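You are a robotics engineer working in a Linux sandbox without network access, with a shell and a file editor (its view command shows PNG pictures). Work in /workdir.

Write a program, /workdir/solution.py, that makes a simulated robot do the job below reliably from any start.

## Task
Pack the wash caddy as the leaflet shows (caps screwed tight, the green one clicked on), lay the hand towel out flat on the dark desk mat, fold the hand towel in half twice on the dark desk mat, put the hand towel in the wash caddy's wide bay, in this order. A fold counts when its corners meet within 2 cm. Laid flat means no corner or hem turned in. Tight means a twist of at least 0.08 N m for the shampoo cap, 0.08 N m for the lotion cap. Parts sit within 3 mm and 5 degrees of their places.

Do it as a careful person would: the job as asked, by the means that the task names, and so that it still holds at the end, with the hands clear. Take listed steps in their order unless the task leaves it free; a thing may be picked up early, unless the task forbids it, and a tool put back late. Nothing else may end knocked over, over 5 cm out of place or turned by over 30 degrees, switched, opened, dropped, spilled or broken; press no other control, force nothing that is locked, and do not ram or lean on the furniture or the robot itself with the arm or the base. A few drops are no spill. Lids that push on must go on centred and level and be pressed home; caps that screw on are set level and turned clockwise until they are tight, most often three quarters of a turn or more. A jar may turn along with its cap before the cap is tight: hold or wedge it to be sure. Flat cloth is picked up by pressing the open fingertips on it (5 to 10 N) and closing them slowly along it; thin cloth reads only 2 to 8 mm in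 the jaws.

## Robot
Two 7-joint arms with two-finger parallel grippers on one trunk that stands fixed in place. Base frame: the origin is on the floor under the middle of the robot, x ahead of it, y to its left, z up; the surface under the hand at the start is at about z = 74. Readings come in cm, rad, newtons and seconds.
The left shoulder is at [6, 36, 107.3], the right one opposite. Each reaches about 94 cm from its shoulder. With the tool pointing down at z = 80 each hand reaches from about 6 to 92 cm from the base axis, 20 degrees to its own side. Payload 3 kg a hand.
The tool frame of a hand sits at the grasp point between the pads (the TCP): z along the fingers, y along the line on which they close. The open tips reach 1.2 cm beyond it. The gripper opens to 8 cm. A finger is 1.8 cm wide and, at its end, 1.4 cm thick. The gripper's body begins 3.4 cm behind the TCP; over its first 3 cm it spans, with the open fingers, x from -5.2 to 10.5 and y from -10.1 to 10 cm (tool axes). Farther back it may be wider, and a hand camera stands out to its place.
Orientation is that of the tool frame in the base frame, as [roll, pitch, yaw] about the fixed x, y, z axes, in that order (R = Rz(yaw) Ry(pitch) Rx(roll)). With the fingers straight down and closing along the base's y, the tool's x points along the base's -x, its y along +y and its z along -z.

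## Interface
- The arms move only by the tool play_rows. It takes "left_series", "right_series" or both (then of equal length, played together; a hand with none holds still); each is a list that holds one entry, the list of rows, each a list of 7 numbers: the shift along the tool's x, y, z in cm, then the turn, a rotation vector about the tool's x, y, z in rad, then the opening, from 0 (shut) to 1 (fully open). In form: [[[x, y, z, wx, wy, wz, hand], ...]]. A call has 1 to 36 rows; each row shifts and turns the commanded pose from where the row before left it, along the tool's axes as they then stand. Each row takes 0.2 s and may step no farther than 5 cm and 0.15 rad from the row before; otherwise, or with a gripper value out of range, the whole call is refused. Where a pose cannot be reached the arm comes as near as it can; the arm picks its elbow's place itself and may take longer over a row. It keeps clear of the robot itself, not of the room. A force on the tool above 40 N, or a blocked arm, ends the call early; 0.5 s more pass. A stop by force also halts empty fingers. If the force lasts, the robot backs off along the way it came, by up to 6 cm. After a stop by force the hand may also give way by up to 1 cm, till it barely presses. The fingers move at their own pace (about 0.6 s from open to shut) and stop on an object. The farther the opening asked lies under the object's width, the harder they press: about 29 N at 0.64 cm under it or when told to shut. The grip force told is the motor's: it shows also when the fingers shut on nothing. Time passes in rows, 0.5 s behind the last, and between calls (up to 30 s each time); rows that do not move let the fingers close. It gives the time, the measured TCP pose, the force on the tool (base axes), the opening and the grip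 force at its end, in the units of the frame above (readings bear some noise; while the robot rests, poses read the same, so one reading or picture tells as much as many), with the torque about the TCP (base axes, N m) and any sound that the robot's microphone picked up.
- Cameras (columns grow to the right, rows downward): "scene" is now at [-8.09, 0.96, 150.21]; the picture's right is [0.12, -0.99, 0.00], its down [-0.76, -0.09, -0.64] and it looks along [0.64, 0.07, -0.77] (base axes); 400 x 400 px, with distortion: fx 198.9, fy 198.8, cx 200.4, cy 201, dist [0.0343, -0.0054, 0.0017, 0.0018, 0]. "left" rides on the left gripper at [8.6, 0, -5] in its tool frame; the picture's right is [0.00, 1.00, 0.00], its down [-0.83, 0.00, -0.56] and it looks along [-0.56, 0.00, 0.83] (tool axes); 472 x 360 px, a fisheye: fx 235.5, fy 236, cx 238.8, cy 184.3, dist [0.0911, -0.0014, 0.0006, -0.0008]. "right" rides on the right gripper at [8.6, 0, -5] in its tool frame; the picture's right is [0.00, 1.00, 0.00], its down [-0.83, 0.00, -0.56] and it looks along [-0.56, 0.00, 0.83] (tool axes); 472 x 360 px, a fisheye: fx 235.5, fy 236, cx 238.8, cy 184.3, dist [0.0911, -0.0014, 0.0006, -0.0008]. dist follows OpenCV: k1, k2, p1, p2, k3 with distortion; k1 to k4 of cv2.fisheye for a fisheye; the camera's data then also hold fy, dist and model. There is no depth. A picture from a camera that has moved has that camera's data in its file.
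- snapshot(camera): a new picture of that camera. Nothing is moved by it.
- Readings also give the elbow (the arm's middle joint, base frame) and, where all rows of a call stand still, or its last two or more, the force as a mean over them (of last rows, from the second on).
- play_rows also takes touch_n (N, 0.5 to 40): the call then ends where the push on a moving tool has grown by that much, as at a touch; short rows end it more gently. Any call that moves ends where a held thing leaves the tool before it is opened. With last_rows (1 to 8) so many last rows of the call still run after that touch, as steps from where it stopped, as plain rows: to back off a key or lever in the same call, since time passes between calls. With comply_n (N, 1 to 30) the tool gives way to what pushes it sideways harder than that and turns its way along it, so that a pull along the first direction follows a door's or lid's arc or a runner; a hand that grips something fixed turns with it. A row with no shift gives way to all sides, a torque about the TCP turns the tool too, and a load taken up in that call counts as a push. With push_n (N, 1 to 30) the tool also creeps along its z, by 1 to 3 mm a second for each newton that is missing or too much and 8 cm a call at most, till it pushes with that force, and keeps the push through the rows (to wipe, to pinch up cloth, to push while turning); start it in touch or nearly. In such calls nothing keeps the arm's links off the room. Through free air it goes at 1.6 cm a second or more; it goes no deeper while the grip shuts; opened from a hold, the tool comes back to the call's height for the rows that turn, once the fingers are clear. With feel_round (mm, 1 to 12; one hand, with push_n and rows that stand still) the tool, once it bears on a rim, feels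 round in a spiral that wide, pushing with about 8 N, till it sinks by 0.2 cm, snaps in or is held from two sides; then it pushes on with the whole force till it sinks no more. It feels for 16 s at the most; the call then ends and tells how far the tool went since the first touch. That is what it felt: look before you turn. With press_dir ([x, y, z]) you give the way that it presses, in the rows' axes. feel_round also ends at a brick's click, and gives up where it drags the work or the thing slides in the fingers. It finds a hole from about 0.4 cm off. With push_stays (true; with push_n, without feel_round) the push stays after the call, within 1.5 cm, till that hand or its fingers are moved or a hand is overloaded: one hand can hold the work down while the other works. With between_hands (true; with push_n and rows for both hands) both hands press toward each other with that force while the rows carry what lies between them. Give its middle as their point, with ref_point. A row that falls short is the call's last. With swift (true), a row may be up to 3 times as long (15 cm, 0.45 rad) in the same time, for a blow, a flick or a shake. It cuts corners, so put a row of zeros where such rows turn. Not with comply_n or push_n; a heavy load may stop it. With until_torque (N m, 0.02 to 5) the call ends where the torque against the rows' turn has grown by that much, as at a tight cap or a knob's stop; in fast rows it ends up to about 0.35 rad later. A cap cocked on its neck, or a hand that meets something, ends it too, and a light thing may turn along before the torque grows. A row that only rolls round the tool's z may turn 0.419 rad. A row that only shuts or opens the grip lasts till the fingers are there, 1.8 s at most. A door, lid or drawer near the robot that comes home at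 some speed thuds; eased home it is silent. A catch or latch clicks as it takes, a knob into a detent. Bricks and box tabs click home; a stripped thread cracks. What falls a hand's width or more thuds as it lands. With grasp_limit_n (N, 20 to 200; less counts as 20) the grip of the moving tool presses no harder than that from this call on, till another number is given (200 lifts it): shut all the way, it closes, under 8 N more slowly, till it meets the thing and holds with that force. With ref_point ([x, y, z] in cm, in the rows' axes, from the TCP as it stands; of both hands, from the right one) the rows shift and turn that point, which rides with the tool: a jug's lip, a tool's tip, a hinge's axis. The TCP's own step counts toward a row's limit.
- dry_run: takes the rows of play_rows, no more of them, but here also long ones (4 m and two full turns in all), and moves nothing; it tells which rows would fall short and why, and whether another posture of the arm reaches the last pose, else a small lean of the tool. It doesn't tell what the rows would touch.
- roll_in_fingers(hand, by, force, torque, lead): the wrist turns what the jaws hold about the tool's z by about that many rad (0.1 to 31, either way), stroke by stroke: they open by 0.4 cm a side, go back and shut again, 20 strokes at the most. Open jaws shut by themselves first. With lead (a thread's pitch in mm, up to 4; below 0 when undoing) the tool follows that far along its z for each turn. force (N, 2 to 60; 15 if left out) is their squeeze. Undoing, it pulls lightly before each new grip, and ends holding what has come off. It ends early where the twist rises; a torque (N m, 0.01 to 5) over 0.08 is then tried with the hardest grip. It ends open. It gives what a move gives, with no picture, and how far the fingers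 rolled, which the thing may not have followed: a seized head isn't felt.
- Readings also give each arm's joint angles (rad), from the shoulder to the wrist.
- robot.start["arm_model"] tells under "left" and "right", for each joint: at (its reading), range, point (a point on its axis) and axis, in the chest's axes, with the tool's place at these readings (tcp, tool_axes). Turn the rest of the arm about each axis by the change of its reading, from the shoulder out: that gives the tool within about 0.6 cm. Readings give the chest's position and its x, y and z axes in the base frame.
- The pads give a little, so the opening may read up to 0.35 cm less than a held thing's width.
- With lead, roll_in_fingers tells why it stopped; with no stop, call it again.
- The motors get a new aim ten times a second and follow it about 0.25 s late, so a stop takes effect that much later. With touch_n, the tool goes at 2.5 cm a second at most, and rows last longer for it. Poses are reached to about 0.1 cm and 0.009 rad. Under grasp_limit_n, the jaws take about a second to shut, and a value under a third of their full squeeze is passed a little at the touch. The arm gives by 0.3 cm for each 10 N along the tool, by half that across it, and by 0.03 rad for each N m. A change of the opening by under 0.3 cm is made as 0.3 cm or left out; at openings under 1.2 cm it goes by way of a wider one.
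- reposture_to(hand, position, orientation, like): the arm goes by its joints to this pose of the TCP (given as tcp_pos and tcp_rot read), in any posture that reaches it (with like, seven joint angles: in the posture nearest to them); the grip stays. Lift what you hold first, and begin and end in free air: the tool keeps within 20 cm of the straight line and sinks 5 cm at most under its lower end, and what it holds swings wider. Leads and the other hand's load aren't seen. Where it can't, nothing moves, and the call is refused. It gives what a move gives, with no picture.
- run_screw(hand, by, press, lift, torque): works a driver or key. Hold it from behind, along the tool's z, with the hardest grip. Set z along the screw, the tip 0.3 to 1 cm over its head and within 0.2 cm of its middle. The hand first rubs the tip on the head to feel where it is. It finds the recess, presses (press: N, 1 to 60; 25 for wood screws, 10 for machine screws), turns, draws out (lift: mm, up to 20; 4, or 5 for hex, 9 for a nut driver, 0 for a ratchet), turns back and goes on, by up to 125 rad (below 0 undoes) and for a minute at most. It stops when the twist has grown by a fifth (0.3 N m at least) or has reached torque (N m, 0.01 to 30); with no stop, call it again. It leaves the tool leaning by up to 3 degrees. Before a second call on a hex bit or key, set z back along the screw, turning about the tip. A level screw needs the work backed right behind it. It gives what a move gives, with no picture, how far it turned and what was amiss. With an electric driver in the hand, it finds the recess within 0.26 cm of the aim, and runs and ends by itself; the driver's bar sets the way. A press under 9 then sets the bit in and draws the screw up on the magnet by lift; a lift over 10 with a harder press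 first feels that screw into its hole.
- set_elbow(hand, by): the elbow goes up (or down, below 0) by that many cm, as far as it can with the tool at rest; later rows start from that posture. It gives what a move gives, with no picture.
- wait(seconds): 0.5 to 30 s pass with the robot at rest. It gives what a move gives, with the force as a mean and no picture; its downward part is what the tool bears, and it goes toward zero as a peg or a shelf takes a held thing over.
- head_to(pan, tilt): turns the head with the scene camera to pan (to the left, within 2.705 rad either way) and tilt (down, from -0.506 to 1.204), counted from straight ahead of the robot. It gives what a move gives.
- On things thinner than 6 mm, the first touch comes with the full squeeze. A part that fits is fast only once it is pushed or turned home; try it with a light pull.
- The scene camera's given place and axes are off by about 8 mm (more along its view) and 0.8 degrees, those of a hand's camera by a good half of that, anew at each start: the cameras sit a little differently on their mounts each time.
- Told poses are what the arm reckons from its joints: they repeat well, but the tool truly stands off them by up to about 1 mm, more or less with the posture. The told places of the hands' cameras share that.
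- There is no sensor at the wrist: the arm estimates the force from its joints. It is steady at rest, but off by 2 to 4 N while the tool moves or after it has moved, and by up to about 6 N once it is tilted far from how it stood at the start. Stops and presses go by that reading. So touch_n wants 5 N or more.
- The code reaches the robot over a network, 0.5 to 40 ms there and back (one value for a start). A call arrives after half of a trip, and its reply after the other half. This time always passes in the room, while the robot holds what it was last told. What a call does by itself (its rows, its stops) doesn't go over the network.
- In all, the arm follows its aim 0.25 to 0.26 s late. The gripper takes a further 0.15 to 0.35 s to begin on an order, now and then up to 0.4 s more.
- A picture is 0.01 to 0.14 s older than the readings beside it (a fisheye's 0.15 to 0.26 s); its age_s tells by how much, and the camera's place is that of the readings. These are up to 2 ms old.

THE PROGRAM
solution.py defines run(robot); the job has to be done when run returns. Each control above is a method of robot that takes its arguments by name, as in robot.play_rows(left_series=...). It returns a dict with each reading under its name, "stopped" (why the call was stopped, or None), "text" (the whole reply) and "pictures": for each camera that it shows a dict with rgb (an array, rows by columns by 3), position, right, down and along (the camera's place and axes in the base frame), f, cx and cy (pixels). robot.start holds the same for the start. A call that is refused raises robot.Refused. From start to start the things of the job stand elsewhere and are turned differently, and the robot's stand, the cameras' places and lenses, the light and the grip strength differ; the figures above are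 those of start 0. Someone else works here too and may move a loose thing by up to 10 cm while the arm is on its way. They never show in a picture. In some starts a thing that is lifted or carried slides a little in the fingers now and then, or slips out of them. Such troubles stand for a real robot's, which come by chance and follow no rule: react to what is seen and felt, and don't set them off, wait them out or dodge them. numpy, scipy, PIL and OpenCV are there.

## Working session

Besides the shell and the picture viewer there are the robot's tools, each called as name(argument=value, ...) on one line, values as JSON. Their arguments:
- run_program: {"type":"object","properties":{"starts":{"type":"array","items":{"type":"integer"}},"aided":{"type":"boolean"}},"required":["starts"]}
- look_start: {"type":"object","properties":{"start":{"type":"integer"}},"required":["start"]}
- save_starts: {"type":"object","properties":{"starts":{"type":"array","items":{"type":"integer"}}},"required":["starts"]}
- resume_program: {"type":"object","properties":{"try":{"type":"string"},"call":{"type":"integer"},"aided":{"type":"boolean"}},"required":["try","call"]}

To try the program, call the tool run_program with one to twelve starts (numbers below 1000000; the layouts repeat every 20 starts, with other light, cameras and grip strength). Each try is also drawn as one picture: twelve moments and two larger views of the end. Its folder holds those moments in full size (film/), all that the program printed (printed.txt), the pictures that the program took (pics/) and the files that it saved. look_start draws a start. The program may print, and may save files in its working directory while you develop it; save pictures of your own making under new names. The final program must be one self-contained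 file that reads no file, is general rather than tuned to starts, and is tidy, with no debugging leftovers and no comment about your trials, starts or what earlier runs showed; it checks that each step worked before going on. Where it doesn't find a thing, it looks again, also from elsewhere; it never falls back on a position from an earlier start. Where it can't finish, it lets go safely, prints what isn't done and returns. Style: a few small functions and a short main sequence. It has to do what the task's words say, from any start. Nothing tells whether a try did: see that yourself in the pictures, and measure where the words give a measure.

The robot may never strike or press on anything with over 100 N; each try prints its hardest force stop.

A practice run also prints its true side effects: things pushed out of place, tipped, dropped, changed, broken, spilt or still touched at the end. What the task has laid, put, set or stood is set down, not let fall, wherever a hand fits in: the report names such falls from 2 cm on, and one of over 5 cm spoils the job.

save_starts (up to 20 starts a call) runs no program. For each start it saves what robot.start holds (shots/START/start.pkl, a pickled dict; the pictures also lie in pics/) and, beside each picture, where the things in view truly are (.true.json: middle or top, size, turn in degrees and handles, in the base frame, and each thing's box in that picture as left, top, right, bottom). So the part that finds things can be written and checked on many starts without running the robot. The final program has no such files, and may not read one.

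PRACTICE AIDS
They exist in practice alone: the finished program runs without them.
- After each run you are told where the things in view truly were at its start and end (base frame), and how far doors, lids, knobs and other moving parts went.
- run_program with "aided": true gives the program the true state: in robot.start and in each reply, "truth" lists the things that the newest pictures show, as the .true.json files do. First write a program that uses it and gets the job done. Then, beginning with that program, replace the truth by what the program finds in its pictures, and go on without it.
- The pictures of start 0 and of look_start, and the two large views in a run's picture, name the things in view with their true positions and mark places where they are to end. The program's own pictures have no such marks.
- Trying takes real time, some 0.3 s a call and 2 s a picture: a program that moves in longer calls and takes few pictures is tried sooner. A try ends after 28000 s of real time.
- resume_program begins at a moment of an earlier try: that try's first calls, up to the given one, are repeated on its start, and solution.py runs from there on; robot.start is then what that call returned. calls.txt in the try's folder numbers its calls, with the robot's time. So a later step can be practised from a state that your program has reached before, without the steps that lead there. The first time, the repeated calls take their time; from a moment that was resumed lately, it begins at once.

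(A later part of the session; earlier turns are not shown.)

```bash
cd /workdir; tail -22 runs/025_start0/log.txt | cut -c1-520; echo; grep -n -B6 -A6 'would meet' runs/025_start6/log.txt | cut -c1-420 | head -50
```

```text
  #80 t=197.7 r=615  {'push_n': 7, 'press_dir': [0.0, 0.0, 1.0]} l:p[67.76, 61.08, 75.56] F[0.1, -1.7, 6.6] g0.46 q[-0.1, 0.9, -0.3, 1.7, 0.3, 0.7, -2.9]
  #81 t=198.8 r=622   l:p[67.69, 61.03, 76.75] F[0.8, -1.1, 3.0] g0.46 q[-0.1, 0.8, -0.3, 1.7, 0.3, 0.7, -2.9] r:p[45.63, 21.92, 76.73] F[1.5, 0.4, -1.1] g0.44 q[0.7, 0.9, 0.3, 1.5, -0.3, 0.8, 0.1]
PINCH [0.44, 0.46]
  #82 t=200.2 r=630   l:p[67.66, 61.02, 86.74] F[-0.2, -0.8, 2.1] g0.46 q[-0.1, 0.6, -0.3, 1.7, 0.3, 0.8, -2.8] r:p[45.59, 21.9, 86.74] F[0.7, 0.3, 1.1] g0.44 q[0.7, 0.7, 0.3, 1.6, -0.3, 0.9, 0.0]
  #83 t=202.8 r=646   l:p[38.02, 63.98, 98.46] F[0.4, -1.1, 0.9] g0.44 q[-0.2, -0.3, -0.6, 2.6, -0.2, 0.8, -2.4] r:p[36.24, 21.2, 98.53] F[1.2, -0.3, 0.1] g0.44 q[0.6, 0.4, 0.5, 1.8, -0.2, 1.0, -0.3]
  #84 t=204.2 r=655  {'touch_n': 6} l:p[38.27, 66.04, 98.48] F[-0.4, -2.4, 1.0] g0.44 q[-0.2, -0.2, -0.6, 2.5, -0.2, 0.8, -2.4] r:p[36.13, 19.07, 98.43] F[1.3, 0.5, -0.3] g0.44 q[0.6, 0.4, 0.5, 1.9, -0.2, 1.0, -0.3]
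TAUT 46.62
  #85 t=207.7 r=673   l:p[61.6, 64.66, 76.36] F[-0.6, -1.5, 2.2] g0.44 q[-0.1, 0.8, -0.3, 1.9, 0.4, 0.6, -2.6] r:p[59.7, 18.19, 76.45] F[0.1, 0.5, 0.1] g0.44 q[0.6, 1.1, 0.3, 1.1, -0.4, 0.9, -0.6]
  #86 t=209.4 r=680   l:p[61.59, 64.67, 76.38] F[-0.5, -1.2, 1.8] g4.98 q[-0.1, 0.8, -0.3, 1.9, 0.4, 0.6, -2.6] r:p[59.7, 18.19, 76.46] F[-0.1, 0.3, 0.5] g5.02 q[0.6, 1.1, 0.3, 1.1, -0.4, 0.9, -0.6]
  #87 t=210.5 r=684   l:p[61.59, 64.71, 81.37] F[-0.3, -0.9, 0.7] g4.98 q[-0.1, 0.7, -0.4, 1.9, 0.4, 0.7, -2.6] r:p[59.65, 18.14, 81.38] F[1.5, 0.1, -1.0] g5.02 q[0.6, 1.0, 0.3, 1.2, -0.3, 1.0, -0.6]
  #88 t=215.1 r=691   r:p[50.63, -36.41, 100.21] F[1.8, 0.7, 0.0] g5.02 q[-0.0, -0.2, 0.0, 2.5, 0.0, 0.9, -0.0]
  #89 t=219.2 r=699   l:p[60.6, 40.0, 106.01] F[0.9, -2.4, 1.8] g7.97 q[0.7, 0.3, -0.8, 1.7, 0.2, 1.6, -0.2]
  #90 snap left
LEAF [81.2, -4.0, 87.3] [53.5, -7.0, 76.3]
TOP 6 0.61 [([39.6, 32.9], 1), ([62.0, 16.9], 0), ([62.9, 67.2], 0), ([40.3, 52.0], 1)] [[63.1, 67.0, 75.2], [40.7, 51.9, 74.3], [61.8, 16.8, 74.8], [39.9, 32.8, 75.0]] 0.61
MOVES ['hem', 'diagonal', 'faint hem', 'tip', 'tip', 'tip', 'tip', 'middle']
MOVE hem
  #91 t=224.0 r=706   l:p[61.98, 65.13, 80.29] F[-0.5, -1.8, 2.4] g3.98 q[-0.0, 0.7, -0.5, 1.9, 0.5, 0.7, -2.8]
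  #92 t=228.2 r=713   r:p[41.62, 29.3, 94.44] F[1.2, 0.9, 0.7] g5.02 q[0.8, 0.8, 0.4, 1.3, -0.3, 1.1, 0.3] right hand out of reach, approached as far as the arm can: row 17 (row 17: the arm would meet the other arm; short by 0.5 cm and 0.0 rad)
TROUBLE a pose was out of reach
  #93 t=228.9 r=715   r:p[41.62, 29.27, 94.52] F[1.5, 0.7, 0.5] g5.02 q[0.8, 0.8, 0.4, 1.3, -0.3, 1.1, 0.3] right hand out of reach, approached as far as the arm can: row 1 (row 1: the arm would meet the other arm; short by 2.4 cm and 0.0 rad)
GIVE UP a pose was out of reach

169-  #121 t=301.1 r=946   l:p[43.96, -23.96, 80.59] F[-1.2, 1.8, -2.7] g1.71 q[0.7, 0.9, 0.4, 1.5, -0.4, 0.8, -0.4]
170-  #122 t=303.2 r=960  {'touch_n': 8} l:p[43.97, -24.0, 77.66] F[-2.5, -0.6, 2.3] g1.68 q[0.7, 0.9, 0.4, 1.5, -0.4, 0.8, -0.4] stopped in row 8 (left hand): the force on the tool changed by as much as was asked; the commanded pose now lies on the row's line, as far along as the tool got
171-  #123 t=305.1 r=972  {'push_n': 8, 'press_dir': [-0.0, -0.0, 1.0]} l:p[44.0, -24.04, 77.5] F[-0.9, 2.7, 7.4] g1.68 q[0.7, 0.9, 0.4, 1.5, -0.4, 0.8, -0.4]
172-  #124 snap left
173-Xj [[44.0, -24.04, 77.5, -1.58, -0.0, 0.0]] [[33.5, -28.3, 76.4], [34.7, -27.1, 77.5], [34.4, -29.9, 75.3], [34.0, -29.2, 75.7]]
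174-  #125 t=308.3 r=991   l:p[37.05, -23.92, 97.72] F[0.0, -0.6, -0.9] g1.71 q[0.7, 0.5, 0.5, 1.6, -0.3, 1.0, -0.3]
175:  #126 t=309.8 r=999   l:p[25.58, -24.02, 97.97] F[0.4, 1.2, -2.5] g1.71 q[0.8, 0.4, 0.6, 1.8, -0.2, 1.0, -0.2] left hand out of reach, approached as far as the arm can: row 5 (row 5: the arm would meet the other arm; short by 0.5 cm and 0.0 rad)
176-TROUBLE a pose was out of reach
177-  #127 t=317.5 r=1038  {'touch_n': 10} l:p[25.54, -23.96, 79.96] F[-2.0, 1.8, -0.7] g1.71 q[0.9, 0.7, 0.4, 1.9, -0.4, 0.7, -0.0]
178-  #128 t=318.4 r=1043  {'touch_n': 10} l:p[25.57, -23.97, 78.93] F[-1.3, -0.3, 1.6] g1.71 q[0.9, 0.7, 0.4, 1.9, -0.5, 0.6, -0.0]
179-  #129 t=320.0 r=1051   l:p[25.56, -23.97, 78.92] F[-0.9, -0.5, 1.2] g4.99 q[0.9, 0.7, 0.4, 1.9, -0.5, 0.6, -0.0]
180-  #130 t=321.1 r=1056   l:p[25.63, -23.99, 83.96] F[-0.8, -0.9, -1.7] g4.99 q[0.8, 0.6, 0.4, 1.9, -0.4, 0.7, -0.0]
181-  #131 t=324.0 r=1065   l:p[43.48, -22.42, 95.95] F[-2.4, 0.2, -0.6] g8.0 q[0.8, 0.8, 0.3, 1.1, -0.3, 1.5, -0.1]
```

```bash
cd /workdir; cat st.py; cat ph.py; cat xl.py; cat tm.py; tail -14 runs/025_start19/log.txt | cut -c1-420
```

```text
# stage errors from the logs of a run: st.py RUN
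import sys,glob,re,numpy as np,ast
np.set_printoptions(precision=1,suppress=True,linewidth=200)
def f(v): return '('+','.join(f'{x:.1f}' for x in v)+')'
for d in sorted(glob.glob(f'/workdir/runs/{sys.argv[1]}_start*'),key=lambda d:int(d.split('start')[1])):
    try: L=open(d+'/log.txt').read().split('\n')
    except: continue
    stage=0; out=[]; moves=[]; flat=None; base=None
    for l in L:
        if l.startswith('MOVE '):
            k=l[5:]; moves.append({'fold':'F','bay':'B'}.get(k,k[0])); stage=stage if k in ('fold','bay') else 0
        if l.startswith(('TROUBLE','GIVE')): moves.append('['+l[8:48]+']')
        if l.startswith('REL'): stage=int(l[3])
        if l.startswith('TOP'):
            m=re.search(r'(\[\[[-\d., \[\]]*\]\]) ([\d.]+)$',l)
            if not m: continue
            C=np.array(ast.literal_eval(m.group(1)))
            if stage==0: flat=C; continue
            c=flat[:,:2]-flat[:,:2].mean(0); o=np.argsort(np.arctan2(c[:,1],c[:,0])) # near right, far right, far left, near left
            F=flat[o][:,:2]; C=C[o]; al=(F[2]-F[1])/np.linalg.norm(F[2]-F[1]); aw=np.array([al[1],-al[0]]); R=np.array([aw,al])
            if stage==1:
                out.append('flat'+f(np.linalg.norm(np.roll(F,-1,0)-F,axis=1))+f' sk{(F[0]+F[3]-F[1]-F[2])@al/2:.1f} F1 R'+f(np.r_[R@(C[0]-C[1])[:2],C[0,2]-74])+' L'+f(np.r_[R@(C[3]-C[2])[:2],C[3,2]-74]))
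            else:
                if stage==3:
                    R=np.array([[0,-1],[1,0]])*(1 if C[1,0]<float(re.search(r'caddy=array\(\[ *([\d.]+)',' '.join(L)).group(1)) else -1)
                mx=max(np.linalg.norm(a[:2]-b[:2]) for a in C for b in C); m3=max(np.linalg.norm(a-b) for a in C for b in C)
                out.append(f'F{stage} '+''.join(n+f(R@(C[i]-C[1])[:2]) for n,i in (('C',0),('B',3),('A',2)))+f' z{C[:,2].max()-C[:,2].min():.1f} M{mx:.1f}')
    print(d.split('_')[-1][5:],''.join(moves),' | '.join(out))
# corner positions relative to the hand at each phase: ph.py RUN
import sys,glob,re,numpy as np,ast
def f(v): return '('+','.join(f'{x:.1f}' for x in v)+')'
for d in sorted(glob.glob(f'/workdir/runs/{sys.argv[1]}_start*'),key=lambda d:int(d.split('start')[1])):
    L=open(d+'/log.txt').read().split('\n'); out={}; flat=None; o=None
    for l in L:
        if l.startswith('PINCH'): gap=l[6:]
        if l.startswith('TOP'):
            m=re.search(r'(\[\[[-\d., \[\]]*\]\]) ([\d.]+)$',l)
            if m: last=np.array(ast.literal_eval(m.group(1)))
            if o is not None and tag.startswith('REL'):
                out[k]+=' ->'+show(last)
        if re.match(r'(G|REL|H)\d',l):
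            tag,rest=l.split(' ',1); a,b=rest.split(']] [['); H=np.array(ast.literal_eval(a+']]')); C=np.array(ast.literal_eval('[['+b)); k=tag[-1]
            if tag=='G1':
                flat=last; c=flat[:,:2]-flat[:,:2].mean(0); o=np.argsort(np.arctan2(c[:,1],c[:,0])); F=flat[o][:,:2]; al=(F[2]-F[1])/np.linalg.norm(F[2]-F[1])
            def show(C,H=H,k=k):
                C=C[o]
                if k=='1':
                    R=np.array([[al[1],-al[0],0],[*al,0],[0,0,1]]); return f(R@(C[0]-H[0][:3]))+f(R@(C[3]-H[1][:3]))
                y=H[0][3]; R=np.array([[np.cos(y),np.sin(y),0],[-np.sin(y),np.cos(y),0],[0,0,1]])
                return ''.join(f(R@(C[i]-H[0][:3])) for i in ((3,2) if k=='2' else (1,0,3,2)))
            out[k]=out.get(k,gap+' pre'+show(last))+' '+tag+show(C)
    for k in sys.argv[2]:
        if k in out: print(d.split('_')[-1][5:],out[k])
# change of the corners (rel. D; lateral, along) for each trial lay: xl.py RUN
import sys,glob,re,numpy as np,ast
def f(v): return '('+','.join(f'{x:4.1f}' for x in v)+')'
def M(C): return max(np.linalg.norm(a[:2]-b[:2]) for a in C for b in C)
al={}
for d in sorted(glob.glob(f'/workdir/runs/{sys.argv[1]}_start*'),key=lambda d:int(d.split('start')[1])):
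    L=open(d+'/log.txt').read().split('\n'); Pm=ast.literal_eval(L[0][2:]); out=[]
    for l in L:
        if l.startswith('TOP'):
            m=re.search(r'(\[\[[-\d., \[\]]*\]\]) ([\d.]+)$',l)
            if m: last=np.array(ast.literal_eval(m.group(1)))
        if re.match(r'(G1|G3|X\w) ',l):
            tag,rest=l.split(' ',1); a,b=rest.split(']] [['); H=np.array(ast.literal_eval(a+']]')); C=np.array(ast.literal_eval('[['+b))
            if tag=='G1': c=last[:,:2]-last[:,:2].mean(0); o=np.argsort(np.arctan2(c[:,1],c[:,0]))[[1,0,3,2]]; continue
            y=H[0][3]; R=np.array([[np.cos(y),np.sin(y)],[-np.sin(y),np.cos(y)]]); rel=lambda C:(C[o][:,:2]-H[0][:2])@R.T
            if tag=='G3': pre=rel(last); out.append(f'lat3={Pm["lat3"]} d3={Pm["d3"]} pre '+''.join(f(x) for x in pre[1:]-pre[0])); continue
            ch=rel(C)-pre; e=np.r_[ch.mean(0),(ch[1:]-ch[0]).ravel(),M(ch),M(rel(C))]
            al.setdefault((tag,Pm['lat3'],Pm['d3']),[]).append(e); al.setdefault((tag,-9,0),[]).append(e)
            out.append(f'{tag[1]}{M(rel(C)):.1f}'+(''.join(f(x) for x in ch[1:]-ch[0]) if '-v' in sys.argv else ''))
    print(d.split('_')[-1][5:],' '.join(out))
for k in sorted(al,key=lambda k:(k[1:],k[0])):
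    e=np.array(al[k]); print(k,len(e),'all'+f(e[:,:2].mean(0)),'CBA',''.join(f(x) for x in np.median(e[:,2:8],0).reshape(3,2)),'sd',f(e[:,2:8].std(0)),'Mch,M',f(np.median(e[:,8:],0)))
import glob,cv2,sys,numpy as np
# tm.py RUN [starts]: one row of overlays per start
run=sys.argv[1]; ds=[f'/workdir/runs/{run}_start{s}' for s in sys.argv[2:]] or sorted(glob.glob(f'/workdir/runs/{run}_start*'),key=lambda d:int(d.split('start')[1]))
rows=[[cv2.resize(cv2.imread(f)[30:240],None,fx=.62,fy=.62,interpolation=cv2.INTER_AREA) for f in sorted(glob.glob(d+'/top*.png'))[1:10]] for d in ds]
n=max(map(len,rows)); h,w=rows[0][0].shape[:2]; out=np.zeros((h*len(rows),w*n,3),np.uint8)
for i,r in enumerate(rows):
    for j,im in enumerate(r): out[i*h:(i+1)*h,j*w:(j+1)*w]=im
    cv2.putText(out,ds[i].split('start')[1],(2,i*h+14),0,.5,(0,255,255),1)
cv2.imwrite('/workdir/v/a.png',out)
  #144 t=347.1 r=1345   l:p[59.99, -23.91, 79.1] F[-0.1, 1.2, 1.4] g1.54 q[0.7, 1.2, 0.3, 0.9, -0.3, 1.0, -0.6]
  #145 t=348.8 r=1357  {'touch_n': 8} l:p[60.16, -23.98, 77.55] F[1.0, 1.6, 3.6] g1.52 q[0.7, 1.2, 0.3, 0.9, -0.3, 0.9, -0.6] stopped in row 5 (left hand): the force on the tool changed by as much as was asked; the commanded pose now lies on the row's line, as far along as the tool got
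  #146 t=350.7 r=1369  {'push_n': 8, 'press_dir': [0.1, -0.1, 0.99]} l:p[60.18, -23.96, 77.41] F[0.2, 2.1, 7.4] g1.52 q[0.7, 1.2, 0.3, 0.9, -0.3, 0.9, -0.6]
  #147 snap left
Xl [[60.18, -23.96, 77.41, -1.57, -0.1, 0.11]] [[50.0, -31.1, 76.1], [51.0, -30.5, 77.3], [49.5, -31.7, 74.9], [49.9, -31.7, 75.5]]
  #148 snap left
REL3 [[60.18, -23.96, 77.41, -1.57, -0.1, 0.11]] [[50.0, -31.1, 76.1], [51.0, -30.5, 77.3], [49.5, -31.7, 74.9], [49.9, -31.7, 75.5]]
  #149 t=353.6 r=1390  {'push_n': 8, 'press_dir': [0.1, -0.1, 0.99]} l:p[62.9, -23.98, 77.41] F[-2.1, -0.4, 9.3] g7.99 q[0.7, 1.5, 0.3, 0.5, -0.3, 1.1, -0.7] left hand out of reach, approached as far as the arm can: row 12 (row 12: the arm is stretched; short by 0.2 cm and 0.0 rad)
TROUBLE a pose was out of reach
  #150 t=356.6 r=1396   l:p[58.52, -22.51, 95.44] F[0.4, 1.0, 1.3] g7.99 q[0.8, 0.9, 0.2, 0.9, -0.3, 1.3, -0.2]
  #151 snap left
LEAF [87.0, -24.2, 87.3] [58.5, -27.0, 76.3]
TOP 8 0.25 [([49.1, -31.7], 1), ([68.6, -29.0], 1), ([66.6, -15.2], 1), ([46.4, -18.3], 0)] [[49.2, -30.7, 76.1], [50.3, -30.3, 77.3], [48.7, -31.4, 74.9], [49.2, -31.4, 75.5]] 0.26
FOLDED? [15.58, 20.54] 0.25 6.88
```

```bash
cd /workdir; grep -H -E 'TROUBLE|GIVE|SNAG' runs/02[2-5]_start*/log.txt | cut -c1-170; grep -H -E 'out of reach,' runs/02[2-5]_start*/log.txt | sed -E 's/F\[[^]]*\]//g' | cut -c1-330; grep -c reposture runs/025_start*/log.txt; python3 st.py 025
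```

```text
runs/022_start1/log.txt:TROUBLE stopped in row 3 (left hand): the held thing left the tool; the commanded pose is now the measured one
runs/022_start1/log.txt:TROUBLE stopped in row 8 (left hand): the held thing left the tool; the commanded pose is now the measured one
runs/022_start1/log.txt:TROUBLE stopped in row 3 (left hand): the held thing left the tool; the commanded pose is now the measured one
runs/022_start1/log.txt:TROUBLE stopped in row 3 (left hand): the held thing left the tool; the commanded pose is now the measured one
runs/022_start1/log.txt:TROUBLE stopped in row 3 (left hand): the held thing left the tool; the commanded pose is now the measured one
runs/022_start1/log.txt:GIVE UP the towel does not come flat
runs/022_start13/log.txt:TROUBLE the pinch got no cloth
runs/022_start19/log.txt:TROUBLE stopped in row 3 (left hand): the held thing left the tool; the commanded pose is now the measured one
runs/022_start19/log.txt:TROUBLE stopped in row 3 (left hand): the held thing left the tool; the commanded pose is now the measured one
runs/022_start19/log.txt:GIVE UP a pose was out of reach
runs/022_start3/log.txt:TROUBLE stopped in row 3 (left hand): the held thing left the tool; the commanded pose is now the measured one
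runs/022_start3/log.txt:TROUBLE stopped in row 3 (left hand): the held thing left the tool; the commanded pose is now the measured one
runs/022_start3/log.txt:TROUBLE stopped in row 3 (left hand): the held thing left the tool; the commanded pose is now the measured one
runs/022_start3/log.txt:TROUBLE the pinch got no cloth
runs/022_start3/log.txt:GIVE UP the towel does not come flat
runs/022_start7/log.txt:TROUBLE the pinch got no cloth
runs/022_start7/log.txt:TROUBLE stopped in row 14 (left hand): the held thing left the tool; the commanded pose is now the measured one
runs/022_start7/log.txt:GIVE UP the towel does not come flat
runs/022_start8/log.txt:TROUBLE the pinch got no cloth
runs/022_start8/log.txt:TROUBLE stopped in row 3 (right hand): the held thing left the tool; the commanded pose is now the measured one
runs/022_start9/log.txt:TROUBLE the pinch got no cloth
runs/022_start9/log.txt:TROUBLE stopped in row 3 (left hand): the held thing left the tool; the commanded pose is now the measured one
runs/022_start9/log.txt:GIVE UP the towel does not come flat
runs/023_start18/log.txt:TROUBLE the pinch got no cloth
runs/023_start18/log.txt:TROUBLE the pinch got no cloth
runs/023_start19/log.txt:TROUBLE a pose was out of reach
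runs/023_start19/log.txt:GIVE UP the towel is out of reach
runs/023_start2/log.txt:SNAG stopped in row 3 (right hand): the force on the tool passed its limit at 40 N (the readings are from after the stop); the commanded pose is n
runs/023_start2/log.txt:SNAG stopped in row 4 (right hand): the force on the tool passed its limit at 40 N (the readings are from after the stop); the commanded pose is n
runs/023_start3/log.txt:TROUBLE a pose was out of reach
runs/023_start3/log.txt:TROUBLE the pinch got no cloth
runs/023_start3/log.txt:TROUBLE the pinch got no cloth
runs/023_start6/log.txt:SNAG stopped in row 4 (left hand): the force on the tool passed its limit at 40 N (the readings are from after the stop); the commanded pose is no
runs/023_start6/log.txt:TROUBLE a pose was out of reach
runs/023_start6/log.txt:GIVE UP the towel is out of reach
runs/023_start7/log.txt:SNAG stopped in row 7 (left hand): the held thing left the tool; the commanded pose is now the measured one
runs/024_start6/log.txt:TROUBLE a pose was out of reach
runs/024_start6/log.txt:GIVE UP a pose was out of reach
runs/025_start0/log.txt:TROUBLE a pose was out of reach
runs/025_start0/log.txt:GIVE UP a pose was out of reach
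runs/025_start19/log.txt:TROUBLE a pose was out of reach
runs/025_start3/log.txt:SNAG stopped in row 3 (left hand): the force on the tool passed its limit at 40 N (the readings are from after the stop); the commanded pose is no
runs/025_start3/log.txt:SNAG stopped in row 3 (left hand): the force on the tool passed its limit at 40 N (the readings are from after the stop); the commanded pose is no
runs/025_start6/log.txt:TROUBLE a pose was out of reach
runs/025_start6/log.txt:GIVE UP cannot see the towel
runs/025_start7/log.txt:SNAG stopped in row 3 (left hand): the force on the tool passed its limit at 40 N (the readings are from after the stop); the commanded pose is no
runs/025_start9/log.txt:SNAG stopped in row 4 (right hand): the force on the tool passed its limit at 40 N (the readings are from after the stop); the commanded pose is n
runs/022_start19/log.txt:  #195 t=477.5 r=1500  {'push_n': 8, 'press_dir': [-0.05, 0.02, 1.0]} l:p[62.77, -21.87, 77.32]  g6.84 q[0.7, 1.5, 0.4, 0.5, -0.5, 1.2, -3.3] left hand out of reach, approached as far as the arm can: row 10 (row 10: the arm is stretched; short by 0.2 cm and 0.0 rad)
runs/023_start19/log.txt:  #122 t=285.8 r=920  {'push_n': 8, 'press_dir': [0.0, -0.0, 1.0]} l:p[61.43, -21.8, 77.78]  g6.75 q[0.8, 1.4, -0.1, 0.5, 0.1, 1.2, -0.8] left hand out of reach, approached as far as the arm can: row 10 (row 10: the arm is stretched; short by 0.0 cm and 0.0 rad)
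runs/023_start3/log.txt:  #61 t=148.0 r=479   r:p[60.68, 2.7, 89.18]  g5.01 q[0.3, 0.7, 0.4, 1.6, -0.4, 1.1, -0.7] right hand out of reach, approached as far as the arm can: row 16 (row 16: the arm would meet the other arm; short by 1.9 cm and 0.035 rad)
runs/023_start6/log.txt:  #122 t=303.1 r=844   l:p[34.69, -19.09, 95.09]  g1.68 q[1.5, 0.4, -0.2, 2.0, -1.0, 0.9, 0.6] left hand out of reach, approached as far as the arm can: row 14 (row 14: the arm would meet the other arm; short by 1.7 cm and 0.087 rad) stops so far: 1, the hardest at 40 N
runs/024_start6/log.txt:  #144 t=338.4 r=1228   l:p[32.95, -26.62, 97.98]  g1.45 q[0.7, 0.6, 0.5, 1.6, -0.3, 1.1, -0.2] left hand out of reach, approached as far as the arm can: row 3 (row 3: the arm would meet the other arm; short by 1.0 cm and 0.0 rad)
runs/024_start6/log.txt:  #149 t=356.7 r=1320   l:p[33.19, -26.77, 96.1]  g8.0 q[0.8, 0.6, 0.5, 1.6, -0.3, 1.0, -0.2] left hand out of reach, approached as far as the arm can: row 4 (row 4: the arm would meet the other arm; short by 2.6 cm and 0.105 rad)
runs/025_start0/log.txt:  #92 t=228.2 r=713   r:p[41.62, 29.3, 94.44]  g5.02 q[0.8, 0.8, 0.4, 1.3, -0.3, 1.1, 0.3] right hand out of reach, approached as far as the arm can: row 17 (row 17: the arm would meet the other arm; short by 0.5 cm and 0.0 rad)
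runs/025_start0/log.txt:  #93 t=228.9 r=715   r:p[41.62, 29.27, 94.52]  g5.02 q[0.8, 0.8, 0.4, 1.3, -0.3, 1.1, 0.3] right hand out of reach, approached as far as the arm can: row 1 (row 1: the arm would meet the other arm; short by 2.4 cm and 0.0 rad)
runs/025_start19/log.txt:  #149 t=353.6 r=1390  {'push_n': 8, 'press_dir': [0.1, -0.1, 0.99]} l:p[62.9, -23.98, 77.41]  g7.99 q[0.7, 1.5, 0.3, 0.5, -0.3, 1.1, -0.7] left hand out of reach, approached as far as the arm can: row 12 (row 12: the arm is stretched; short by 0.2 cm and 0.0 rad)
runs/025_start6/log.txt:  #126 t=309.8 r=999   l:p[25.58, -24.02, 97.97]  g1.71 q[0.8, 0.4, 0.6, 1.8, -0.2, 1.0, -0.2] left hand out of reach, approached as far as the arm can: row 5 (row 5: the arm would meet the other arm; short by 0.5 cm and 0.0 rad)
runs/025_start0/log.txt:0
runs/025_start1/log.txt:1
runs/025_start13/log.txt:2
runs/025_start18/log.txt:2
runs/025_start19/log.txt:1
runs/025_start2/log.txt:1
runs/025_start3/log.txt:1
runs/025_start4/log.txt:1
runs/025_start6/log.txt:2
runs/025_start7/log.txt:1
runs/025_start8/log.txt:1
runs/025_start9/log.txt:3
0 tdhtdh[a pose was out of reach][a pose was out of reach] 
1 tdhhFFB flat(27.6,41.3,27.4,41.7) sk-0.1 F1 R(-0.2,-0.7,1.7) L(0.3,-1.6,2.4) | F2 C(-0.1,-0.7)B(-0.7,-0.6)A(-1.6,-0.5) z2.6 M1.7 | F3 C(0.0,-0.1)B(-0.9,0.9)A(-2.4,0.6) z2.3 M2.5
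2 tdhhhFFB flat(27.3,41.4,27.3,41.7) sk0.8 F1 R(-1.4,-0.6,2.4) L(0.8,-1.4,1.9) | F2 C(-0.8,-0.8)B(-1.1,-0.9)A(-2.0,-1.1) z2.0 M2.3 | F3 C(1.2,1.5)B(-0.4,0.8)A(-0.2,0.9) z2.0 M1.9
3 tdhhFFB flat(27.3,41.4,27.7,41.6) sk0.4 F1 R(-0.7,-0.5,1.7) L(0.5,-1.5,2.2) | F2 C(-0.6,-0.5)B(-1.1,-0.9)A(-2.1,-0.8) z2.4 M2.3 | F3 C(-0.2,0.0)B(-0.9,-0.5)A(-1.6,-0.6) z2.2 M1.7
4 tdhhFFB flat(26.8,40.9,27.5,41.7) sk0.5 F1 R(-0.5,-0.4,1.7) L(0.0,-0.8,2.3) | F2 C(-0.6,-0.4)B(-0.9,-0.3)A(-1.1,0.1) z2.4 M1.1 | F3 C(-0.9,-0.2)B(-2.8,0.3)A(-3.7,0.4) z2.1 M3.7
6 tdhhFFB[a pose was out of reach][cannot see the towel] flat(27.0,41.2,27.5,41.2) sk0.5 F1 R(-0.5,-0.4,1.7) L(0.6,-1.3,2.6) | F2 C(-0.4,-0.3)B(-1.4,-0.4)A(-3.1,1.1) z1.9 M3.3
7 tdhhFFB flat(27.7,41.3,27.2,41.6) sk0.1 F1 R(-0.4,-0.7,1.4) L(0.5,-1.2,2.3) | F2 C(-0.3,-0.6)B(-0.7,-1.3)A(-1.5,-0.9) z2.6 M1.7 | F3 C(-0.1,0.2)B(-0.4,-0.3)A(-0.8,0.3) z2.3 M0.9
8 tdhhFFB flat(27.7,41.0,27.4,41.7) sk0.2 F1 R(-0.1,-0.3,1.6) L(0.7,-1.1,2.1) | F2 C(0.0,-0.3)B(-0.6,-0.9)A(-1.3,-0.4) z2.5 M1.4 | F3 C(-0.3,0.2)B(-1.4,-0.6)A(-2.0,0.3) z2.4 M2.0
9 tdhhFFB flat(27.5,41.3,27.6,41.7) sk0.2 F1 R(-0.4,-0.2,1.7) L(0.4,-1.2,2.1) | F2 C(-0.3,-0.2)B(-0.9,-0.5)A(-1.4,-0.2) z2.5 M1.4 | F3 C(-0.1,0.0)B(-1.9,-0.8)A(-2.6,-0.7) z2.3 M2.7
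13 tdhhFFB flat(27.0,40.9,27.6,41.7) sk0.4 F1 R(-0.6,-0.6,1.7) L(0.8,-1.3,2.0) | F2 C(-0.7,-0.6)B(-0.8,-0.4)A(-1.8,-0.3) z2.5 M1.8 | F3 C(-0.9,-0.3)B(-1.6,0.4)A(-2.2,0.4) z2.2 M2.2
18 tdfhhFFB flat(27.4,41.4,27.6,41.6) sk0.3 F1 R(-0.9,-0.4,2.1) L(0.7,-1.4,1.8) | F2 C(-0.4,-0.3)B(-0.7,-0.3)A(-1.5,-0.3) z2.4 M1.5 | F3 C(0.6,0.1)B(-1.0,0.2)A(-0.4,1.0) z2.0 M1.6
19 tdhhFFB[a pose was out of reach] flat(27.4,41.3,27.4,41.7) sk0.3 F1 R(-0.1,-0.2,1.6) L(-0.2,-1.1,2.6) | F2 C(-0.0,-0.2)B(-0.4,-0.5)A(-0.8,-0.2) z2.5 M0.8 | F3 C(0.0,0.5)B(-0.7,0.5)A(-1.1,1.6) z2.4 M1.9
```

```bash
cd /workdir; for s in 1 2 3 4 6 7 8 9 13 18 19; do echo $s $(grep FOLDED runs/025_start$s/log.txt | cut -c8- | tr '\n' '|') $(grep -E '^P ' runs/025_start$s/log.txt | grep -o "'lat3': [0-9.]*"); done; python3 xl.py 025 -v | cut -c1-260; ls runs/025_start4/pics | tail -5
```

```text
1 [14.57, 43.08] 0.51 0.0| [14.43, 20.77] 0.25 0.0| [14.93, 19.46] 0.23 12.8| 'lat3': 1.2
2 [14.49, 43.76] 0.51 0.0| [14.78, 21.44] 0.26 0.0| [15.15, 20.59] 0.25 1.2| 'lat3': 2
3 [14.72, 43.25] 0.52 0.0| [14.53, 21.35] 0.26 0.0| [14.54, 20.65] 0.25 0.48| 'lat3': 2
4 [14.38, 43.17] 0.51 0.0| [14.4, 20.86] 0.26 0.0| [16.0, 21.29] 0.27 1.32| 'lat3': 1.2
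6 [14.74, 43.25] 0.51 0.0| [14.55, 21.21] 0.26 0.0| 'lat3': 2
7 [14.67, 43.23] 0.52 0.0| [14.5, 21.67] 0.26 0.0| [14.43, 20.99] 0.25 0.0| 'lat3': 2.7
8 [14.49, 43.19] 0.51 0.0| [14.22, 21.45] 0.26 0.0| [14.78, 20.96] 0.25 0.0| 'lat3': 2.7
9 [14.94, 43.49] 0.52 0.0| [14.59, 21.45] 0.26 0.0| [15.69, 21.22] 0.26 0.0| 'lat3': 2
13 [14.61, 43.2] 0.51 0.0| [14.67, 21.07] 0.26 0.0| [14.87, 21.0] 0.26 1.12| 'lat3': 1.2
18 [14.53, 43.31] 0.51 0.0| [14.6, 21.2] 0.26 0.0| [14.78, 21.06] 0.25 0.16| 'lat3': 2
19 [14.53, 43.15] 0.51 0.0| [14.62, 21.31] 0.26 0.0| [15.58, 20.54] 0.25 6.88| 'lat3': 2
0 
1 lat3=1.2 d3=2.5 pre (-0.1,-0.7)(-0.7,-0.6)(-1.6,-0.5) j2.2( 0.0, 0.5)(-0.1, 1.1)(-0.5, 1.0) k2.5( 0.1, 0.5)(-0.1, 1.1)(-0.8, 0.8) l2.6( 0.2, 0.6)(-0.1, 1.5)(-0.8, 1.0) b2.5( 0.3, 0.5)( 0.0, 1.2)(-0.7, 0.8) i2.5( 0.1, 0.5)(-0.2, 1.3)(-0.8, 0.8)
2 lat3=2 d3=2.5 pre (-0.8,-0.8)(-1.1,-0.9)(-2.0,-1.2) k1.7( 1.8, 2.2)( 1.1, 1.5)( 1.8, 1.7) l1.9( 1.7, 2.5)( 0.7, 1.6)( 1.6, 1.8) b2.1( 1.9, 2.6)( 0.9, 1.7)( 2.0, 2.1) i2.0( 1.8, 2.5)( 0.7, 1.5)( 1.7, 1.9) j1.9( 1.8, 2.4)( 0.6, 1.6)( 1.8, 2.0)
3 lat3=2 d3=2.5 pre (-0.6,-0.5)(-1.1,-0.9)(-2.1,-0.9) l2.1( 0.2, 0.4)( 0.2, 0.1)( 0.3,-0.3) b1.9( 0.3, 0.4)( 0.3, 0.2)( 0.5,-0.1) i1.7( 0.4, 0.5)( 0.4, 0.3)( 0.6,-0.0) j1.2( 0.5, 0.6)( 0.8, 0.7)( 1.0, 0.4) k1.6( 0.4, 0.5)( 0.4, 0.2)( 0.7, 0.1)
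4 lat3=1.2 d3=2.5 pre (-0.6,-0.4)(-0.9,-0.3)(-1.1, 0.1) b3.0(-0.7, 0.3)(-0.8, 0.4)(-1.9, 0.0) i3.6(-0.8, 0.4)(-1.3, 0.5)(-2.5, 0.2) j3.7(-0.7, 0.3)(-1.6, 0.5)(-2.6, 0.2) k3.8(-0.4, 0.4)(-1.8, 0.5)(-2.7, 0.3) l3.7(-0.3, 0.5)(-1.8, 0.9)(-2.6, 0.5)
6 lat3=2 d3=2.5 pre (-0.4,-0.3)(-1.4,-0.4)(-3.1, 1.0) j2.8(-0.3,-0.1)(-0.1,-0.5)( 0.3,-0.8)
7 lat3=2.7 d3=2.5 pre (-0.3,-0.6)(-0.7,-1.3)(-1.4,-0.9) k1.3( 0.2, 0.6)( 0.0, 0.4)( 0.2, 0.7) l1.4( 0.1, 0.7)(-0.1, 0.5)( 0.0, 0.6) b1.2( 0.3, 0.8)( 0.2, 0.6)( 0.3, 0.7) i1.2( 0.2, 0.7)( 0.1, 0.5)( 0.2, 0.6) j0.9( 0.1, 0.7)( 0.3, 0.8)( 0.5, 0.9)
8 lat3=2.7 d3=2.5 pre ( 0.0,-0.3)(-0.6,-0.9)(-1.3,-0.4) l1.8(-0.3, 0.4)(-0.4, 0.2)(-0.5, 0.6) b1.5(-0.1, 0.6)(-0.1, 0.3)(-0.2, 0.6) i1.8(-0.4, 0.4)(-0.4, 0.2)(-0.5, 0.5) j2.0(-0.4, 0.5)(-0.6, 0.3)(-0.7, 0.5) k2.1(-0.3, 0.6)(-0.7, 0.1)(-0.8, 0.3)
9 lat3=2 d3=2.5 pre (-0.3,-0.2)(-0.9,-0.5)(-1.4,-0.2) b2.1( 0.1,-0.0)(-0.4,-0.3)(-0.5,-0.7) i2.5( 0.2, 0.1)(-0.6,-0.6)(-0.8,-0.9) j2.3( 0.2, 0.2)(-0.7,-0.4)(-0.7,-0.8) k2.5( 0.2, 0.3)(-0.7,-0.5)(-0.9,-0.9) l2.5( 0.3, 0.3)(-0.7,-0.5)(-0.9,-0.8)
13 lat3=1.2 d3=2.5 pre (-0.7,-0.6)(-0.8,-0.4)(-1.8,-0.3) l1.8(-0.1, 0.2)(-0.3, 0.1)(-0.0, 0.2) b2.0(-0.1, 0.2)(-0.4, 0.2)(-0.2, 0.3) i2.3(-0.2, 0.1)(-0.7, 0.5)(-0.5, 0.4) j2.1(-0.1, 0.1)(-0.5, 0.7)(-0.3, 0.6) k2.2(-0.1, 0.2)(-0.8, 0.4)(-0.4, 0.5)
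18 lat3=2 d3=2.5 pre (-0.4,-0.3)(-0.7,-0.3)(-1.5,-0.3) l1.1( 0.6, 0.6)(-0.2, 0.3)( 0.7, 0.5) b1.1( 0.7, 0.4)(-0.1, 0.3)( 1.1, 0.7) i1.4( 0.8, 0.5)(-0.3, 0.2)( 1.0, 0.8) j1.3( 0.6, 0.4)(-0.4, 0.1)( 1.0, 0.8) k1.6( 1.1, 0.7)(-0.1, 0.2)( 1.2, 0.9)
19 lat3=2 d3=2.5 pre (-0.0,-0.2)(-0.4,-0.5)(-0.8,-0.1) b1.5( 0.1, 0.6)( 0.3, 1.1)( 0.0, 1.4) i1.8( 0.0, 0.6)(-0.3, 0.8)(-0.6, 1.2) j1.8( 0.0, 0.7)(-0.4, 0.9)(-0.4, 1.5) k1.6( 0.2, 0.8)(-0.2, 0.7)(-0.3, 1.3) l1.9( 0.0, 0.6)(-0.2, 1.0)(-0.4, 1.6)
('Xb', -9, 0) 10 all( 1.3, 0.2) CBA ( 0.2, 0.5)(-0.0, 0.4)(-0.1, 0.7) sd ( 0.6, 0.7, 0.4, 0.6, 1.0, 0.7) Mch,M ( 1.0, 1.9)
('Xi', -9, 0) 10 all( 1.3, 0.1) CBA ( 0.1, 0.5)(-0.3, 0.5)(-0.5, 0.6) sd ( 0.7, 0.7, 0.5, 0.6, 1.1, 0.7) Mch,M ( 1.3, 1.9)
('Xj', -9, 0) 11 all( 1.3, 0.2) CBA ( 0.0, 0.5)(-0.4, 0.7)(-0.3, 0.6) sd ( 0.6, 0.6, 0.6, 0.6, 1.1, 0.8) Mch,M ( 1.1, 2.0)
('Xk', -9, 0) 10 all( 1.3, 0.1) CBA ( 0.2, 0.5)(-0.1, 0.4)(-0.4, 0.6) sd ( 0.6, 0.6, 0.7, 0.5, 1.2, 0.7) Mch,M ( 1.2, 1.9)
('Xl', -9, 0) 10 all( 1.5, 0.2) CBA ( 0.1, 0.5)(-0.2, 0.4)(-0.2, 0.6) sd ( 0.5, 0.6, 0.6, 0.6, 1.0, 0.7) Mch,M ( 1.2, 1.9)
('Xb', 1.2, 2.5) 3 all( 0.0,-0.3) CBA (-0.1, 0.3)(-0.4, 0.4)(-0.7, 0.3) sd ( 0.4, 0.1, 0.3, 0.4, 0.7, 0.3) Mch,M ( 1.2, 2.5)
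('Xi', 1.2, 2.5) 3 all(-0.0,-0.5) CBA (-0.2, 0.4)(-0.7, 0.5)(-0.8, 0.4) sd ( 0.4, 0.2, 0.5, 0.4, 0.9, 0.3) Mch,M ( 1.3, 2.5)
('Xj', 1.2, 2.5) 3 all( 0.0,-0.5) CBA (-0.1, 0.3)(-0.5, 0.7)(-0.5, 0.6) sd ( 0.3, 0.2, 0.6, 0.2, 1.0, 0.3) Mch,M ( 1.1, 2.2)
('Xk', 1.2, 2.5) 3 all(-0.1,-0.5) CBA (-0.1, 0.4)(-0.8, 0.5)(-0.8, 0.5) sd ( 0.2, 0.1, 0.7, 0.3, 1.0, 0.2) Mch,M ( 1.1, 2.5)
('Xl', 1.2, 2.5) 3 all( 0.1,-0.4) CBA (-0.1, 0.5)(-0.3, 0.9)(-0.8, 0.5) sd ( 0.2, 0.2, 0.8, 0.6, 1.1, 0.4) Mch,M ( 1.5, 2.6)
('Xb', 2, 2.5) 5 all( 1.9, 0.5) CBA ( 0.3, 0.4)( 0.3, 0.3)( 0.5, 0.7) sd ( 0.7, 0.9, 0.4, 0.7, 0.8, 1.0) Mch,M ( 1.3, 1.9)
('Xi', 2, 2.5) 5 all( 1.9, 0.4) CBA ( 0.4, 0.5)(-0.3, 0.3)( 0.6, 0.8) sd ( 0.6, 0.9, 0.5, 0.7, 0.9, 1.0) Mch,M ( 1.4, 1.8)
('Xj', 2, 2.5) 6 all( 1.8, 0.4) CBA ( 0.4, 0.5)(-0.3, 0.4)( 0.6, 0.6) sd ( 0.6, 0.8, 0.5, 0.8, 0.8, 1.1) Mch,M ( 1.4, 1.9)
('Xk', 2, 2.5) 5 all( 1.9, 0.4) CBA ( 0.4, 0.7)(-0.1, 0.2)( 0.7, 0.9) sd ( 0.6, 0.7, 0.6, 0.7, 1.0, 0.9) Mch,M ( 1.5, 1.6)
('Xl', 2, 2.5) 5 all( 2.2, 0.6) CBA ( 0.3, 0.6)(-0.2, 0.3)( 0.3, 0.5) sd ( 0.6, 0.8, 0.5, 0.8, 0.8, 1.0) Mch,M ( 1.6, 1.9)
('Xb', 2.7, 2.5) 2 all( 1.8, 0.3) CBA ( 0.1, 0.7)( 0.1, 0.5)( 0.1, 0.7) sd ( 0.2, 0.1, 0.2, 0.2, 0.3, 0.0) Mch,M ( 0.8, 1.3)
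('Xi', 2.7, 2.5) 2 all( 1.8, 0.3) CBA (-0.1, 0.6)(-0.1, 0.4)(-0.1, 0.6) sd ( 0.3, 0.2, 0.3, 0.2, 0.4, 0.0) Mch,M ( 0.7, 1.5)
('Xj', 2.7, 2.5) 2 all( 1.8, 0.2) CBA (-0.2, 0.6)(-0.1, 0.6)(-0.1, 0.7) sd ( 0.2, 0.1, 0.5, 0.3, 0.6, 0.2) Mch,M ( 1.0, 1.5)
('Xk', 2.7, 2.5) 2 all( 2.0, 0.4) CBA (-0.1, 0.6)(-0.3, 0.3)(-0.3, 0.5) sd ( 0.2, 0.0, 0.4, 0.2, 0.5, 0.2) Mch,M ( 0.8, 1.7)
('Xl', 2.7, 2.5) 2 all( 1.9, 0.3) CBA (-0.1, 0.6)(-0.2, 0.4)(-0.2, 0.6) sd ( 0.2, 0.2, 0.2, 0.2, 0.3, 0.0) Mch,M ( 0.8, 1.6)
180_left.png
181_left.json
181_left.png
185_left.json
185_left.png
```

```bash
cd /workdir; python3 ph.py 025 2; grep -h -E '^(ENDS|G2|REL2|DESK)' runs/025_start6/log.txt runs/025_start9/log.txt runs/025_start13/log.txt runs/025_start4/log.txt | cut -c1-250; python3 ph.py 025 1
```

```text
1 [0.72] pre(3.6,3.1,-0.4)(3.3,4.7,-2.4) G2(4.0,-0.2,1.6)(2.8,1.1,-1.4) REL2(4.0,-1.4,0.7)(2.8,1.6,-0.3) ->(4.2,-2.8,-3.7)(3.3,-2.7,-2.2)
2 [0.71] pre(3.9,2.7,-0.9)(3.1,4.1,-1.9) G2(3.7,0.1,1.8)(2.6,1.3,-1.2) REL2(3.9,-1.2,1.0)(2.8,1.7,-0.0) ->(4.4,-2.7,-3.6)(3.5,-2.9,-2.7)
3 [0.68] pre(3.7,3.0,-0.5)(3.1,4.6,-2.3) G2(4.1,0.2,1.4)(2.4,1.3,-1.4) REL2(4.1,-1.4,1.0)(2.7,1.7,-0.1) ->(4.2,-2.9,-3.9)(3.2,-2.8,-2.3)
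4 [0.64] pre(4.1,3.2,-0.7)(4.1,4.0,-2.5) G2(4.1,0.0,1.9)(3.5,0.8,-1.2) REL2(4.2,-1.2,0.9)(3.5,1.3,-0.4) ->(4.3,-3.0,-3.6)(4.1,-2.6,-2.3)
6 [1.01] pre(3.6,3.0,-0.1)(3.1,4.3,-2.4) G2(3.6,1.2,-0.1)(2.1,0.8,-0.9) REL2(3.7,1.0,0.5)(2.0,1.2,-0.0) ->(3.8,-2.7,-3.0)(2.2,-1.3,-2.3)
7 [0.68] pre(3.8,3.5,-0.7)(3.4,4.7,-2.1) G2(4.1,0.1,1.6)(2.8,1.2,-1.5) REL2(4.2,-1.2,1.2)(2.9,1.6,-0.3) ->(4.4,-3.0,-3.8)(3.7,-2.5,-2.1)
8 [0.68] pre(4.1,3.4,-0.8)(3.4,4.5,-2.6) G2(4.0,-0.4,2.1)(3.0,1.0,-1.4) REL2(4.2,-1.7,0.5)(3.1,1.5,-0.3) ->(4.5,-3.0,-3.6)(3.8,-2.5,-2.1)
9 [0.74] pre(4.0,3.1,-0.7)(3.6,4.3,-2.4) G2(4.1,-0.3,2.0)(3.2,1.0,-1.3) REL2(4.1,-1.5,0.5)(3.3,1.5,-0.3) ->(4.3,-2.9,-3.8)(3.8,-2.7,-2.3)
13 [0.75] pre(3.9,3.3,-0.8)(3.1,4.6,-2.5) G2(4.0,-0.2,1.8)(2.6,0.9,-1.4) REL2(4.1,-1.4,0.8)(2.8,1.5,-0.3) ->(4.3,-2.6,-3.5)(3.3,-2.5,-2.1)
18 [0.76] pre(4.2,2.8,-1.3)(3.5,4.2,-2.6) G2(3.9,-0.2,1.8)(3.1,1.0,-1.2) REL2(4.1,-1.3,0.9)(3.1,1.6,-0.0) ->(4.4,-2.8,-3.6)(3.6,-2.8,-2.5)
19 [0.7] pre(4.0,3.5,-0.1)(4.1,4.6,-2.2) G2(3.8,-0.7,2.7)(3.3,1.3,-1.1) REL2(4.4,-1.8,0.3)(3.5,1.6,-0.1) ->(4.8,-2.9,-3.5)(4.4,-2.5,-2.1)
DESK Desk(near=np.float64(25.557039876393976), left=np.float64(48.13022639027703), caddy=array([ 43.5, -12.5])) [0.279, -0.203, -0.149, -0.0, 0.004, -0.003, 0.001, -0.002]
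ENDS [62.82, 40.13] [53.85, -1.18] [[44.73, 0.5], [58.11, -2.04], [67.24, 38.99], [53.92, 42.85]]
G2 [[61.92, 35.83, 76.74, -0.21, 0.04, 0.2]] [[65.7, 36.3, 76.6], [64.1, 36.2, 75.8], [58.3, -1.0, 75.2], [57.7, -1.3, 75.8]]
REL2 [[53.85, 2.28, 79.03, -0.21, -0.12, -0.53]] [[57.7, 2.5, 79.5], [56.0, 3.0, 79.0], [58.3, -1.1, 75.2], [57.7, -1.3, 75.8]]
DESK Desk(near=np.float64(25.418537282297862), left=np.float64(63.342831818911414), caddy=array([43.5,  2.5])) [0.471, -0.181, -0.85, -0.003, -0.005, -0.003, 0.002, -0.002]
ENDS [52.71, 56.7] [54.32, 14.16] [[45.11, 13.5], [58.91, 14.39], [57.51, 56.99], [43.48, 57.0]]
G2 [[52.94, 52.21, 76.84, 0.04, -0.01, 0.2]] [[57.0, 52.1, 78.8], [56.1, 53.3, 75.5], [58.7, 15.4, 74.9], [58.2, 15.2, 75.7]]
REL2 [[53.51, 17.64, 79.23, 0.04, 0.02, -0.55]] [[57.7, 16.3, 79.7], [56.7, 19.3, 78.9], [58.7, 15.4, 75.0], [58.3, 15.1, 75.6]]
DESK Desk(near=np.float64(25.838407919205718), left=np.float64(57.96681575442306), caddy=array([43.5, -2.5])) [-0.127, -0.24, -0.592, -0.001, 0.001, 0.001, -0.0, -0.003]
ENDS [57.77, 50.6] [54.33, 8.46] [[45.07, 8.98], [58.72, 8.08], [62.4, 49.95], [48.6, 52.05]]
G2 [[57.42, 46.17, 76.82, -0.09, 0.02, 0.2]] [[61.4, 45.6, 78.6], [60.1, 46.8, 75.4], [58.5, 9.4, 75.4], [58.0, 8.9, 75.7]]
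REL2 [[53.95, 11.92, 79.0, -0.07, -0.05, -0.55]] [[57.9, 10.2, 79.8], [56.8, 13.2, 78.7], [58.5, 9.3, 75.4], [58.0, 8.8, 75.7]]
DESK Desk(near=np.float64(30.57886100965837), left=np.float64(58.08638943202874), caddy=array([48.5, -2.5])) [-0.236, 0.13, 0.6, 0.004, 0.004, -0.001, 0.0, -0.001]
ENDS [58.88, 51.66] [59.31, 9.5] [[50.09, 9.2], [63.69, 9.5], [63.37, 51.39], [49.57, 52.35]]
G2 [[58.88, 47.34, 76.97, 0.01, -0.01, 0.2]] [[63.0, 47.4, 78.9], [62.4, 48.2, 75.8], [63.5, 10.4, 75.3], [63.0, 10.0, 75.7]]
REL2 [[58.56, 12.92, 79.11, 0.01, 0.01, -0.55]] [[62.8, 11.8, 80.0], [62.0, 14.3, 78.7], [63.5, 10.3, 75.3], [63.0, 9.9, 75.6]]
1 [0.42, 0.42] pre(-3.7,-1.3,-2.6)(-3.6,1.5,-2.6) G1(0.1,-1.0,-1.0)(0.1,0.8,-1.3) REL1(-0.1,-1.0,-1.0)(-0.1,0.7,-1.3) ->(3.2,-1.0,-1.3)(3.4,0.6,-0.6)
2 [0.41, 0.39] pre(-3.4,-1.6,-2.6)(-3.8,1.5,-2.6) G1(0.0,-1.6,-1.1)(0.1,0.8,-1.4) REL1(-0.0,-1.6,-1.2)(-0.1,0.8,-1.3) ->(2.8,-1.4,-0.7)(3.7,0.8,-1.2)
3 [0.43, 0.45] pre(-3.2,-1.2,-2.7)(-3.5,1.6,-2.5) G1(0.2,-1.1,-1.1)(0.0,0.9,-1.3) REL1(-0.0,-1.1,-1.1)(-0.1,0.9,-1.3) ->(3.3,-0.9,-1.3)(3.4,0.8,-0.8)
4 [0.39, 0.55] pre(-3.6,-1.5,-2.6)(-3.4,1.7,-2.7) G1(0.0,-1.2,-1.0)(-0.0,1.1,-1.3) REL1(-0.0,-1.3,-1.1)(-0.2,1.1,-1.2) ->(3.2,-1.1,-1.4)(3.4,1.1,-0.7)
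6 [0.43, 0.41] pre(-3.4,-1.5,-2.7)(-3.2,1.3,-2.6) G1(0.2,-1.1,-1.3)(0.1,1.2,-1.4) REL1(-0.1,-1.2,-1.3)(-0.1,1.3,-1.4) ->(3.2,-1.2,-1.4)(3.3,1.0,-0.6)
7 [0.56, 0.56] pre(-3.6,-1.0,-2.8)(-3.6,1.5,-2.6) G1(0.1,-0.9,-1.3)(0.0,1.2,-1.2) REL1(-0.1,-0.8,-1.2)(-0.2,1.2,-1.2) ->(3.5,-0.9,-1.6)(3.2,0.9,-0.6)
8 [0.43, 0.4] pre(-3.6,-1.1,-2.6)(-3.4,1.5,-2.6) G1(0.1,-1.0,-1.1)(0.1,0.9,-1.3) REL1(0.0,-1.0,-1.1)(-0.1,0.9,-1.3) ->(3.4,-1.0,-1.4)(3.6,0.6,-0.9)
9 [0.44, 0.46] pre(-3.5,-1.4,-2.6)(-3.3,1.2,-2.6) G1(0.1,-1.1,-1.1)(0.0,0.7,-1.4) REL1(-0.1,-1.0,-1.0)(-0.1,0.7,-1.4) ->(3.2,-1.0,-1.2)(3.3,0.5,-0.8)
13 [0.53, 0.4] pre(-3.7,-1.6,-2.7)(-3.5,1.6,-2.6) G1(0.1,-1.3,-1.2)(0.1,1.0,-1.3) REL1(-0.1,-1.2,-1.1)(-0.1,1.1,-1.3) ->(3.1,-1.0,-1.3)(3.6,1.0,-1.0)
18 [0.59, 0.43] pre(-3.4,-1.2,-2.7)(-3.8,1.2,-2.5) G1(-0.0,-1.1,-1.1)(0.2,0.6,-1.3) REL1(-0.1,-1.1,-1.1)(-0.1,0.6,-1.3) ->(2.8,-1.0,-1.0)(3.6,0.6,-1.2)
19 [0.42, 0.53] pre(-3.5,-1.1,-2.7)(-3.1,1.5,-2.7) G1(0.2,-0.8,-1.2)(0.0,1.1,-1.3) REL1(-0.0,-0.8,-1.2)(-0.1,1.1,-1.3) ->(3.4,-0.7,-1.4)(3.1,1.0,-0.4)
```

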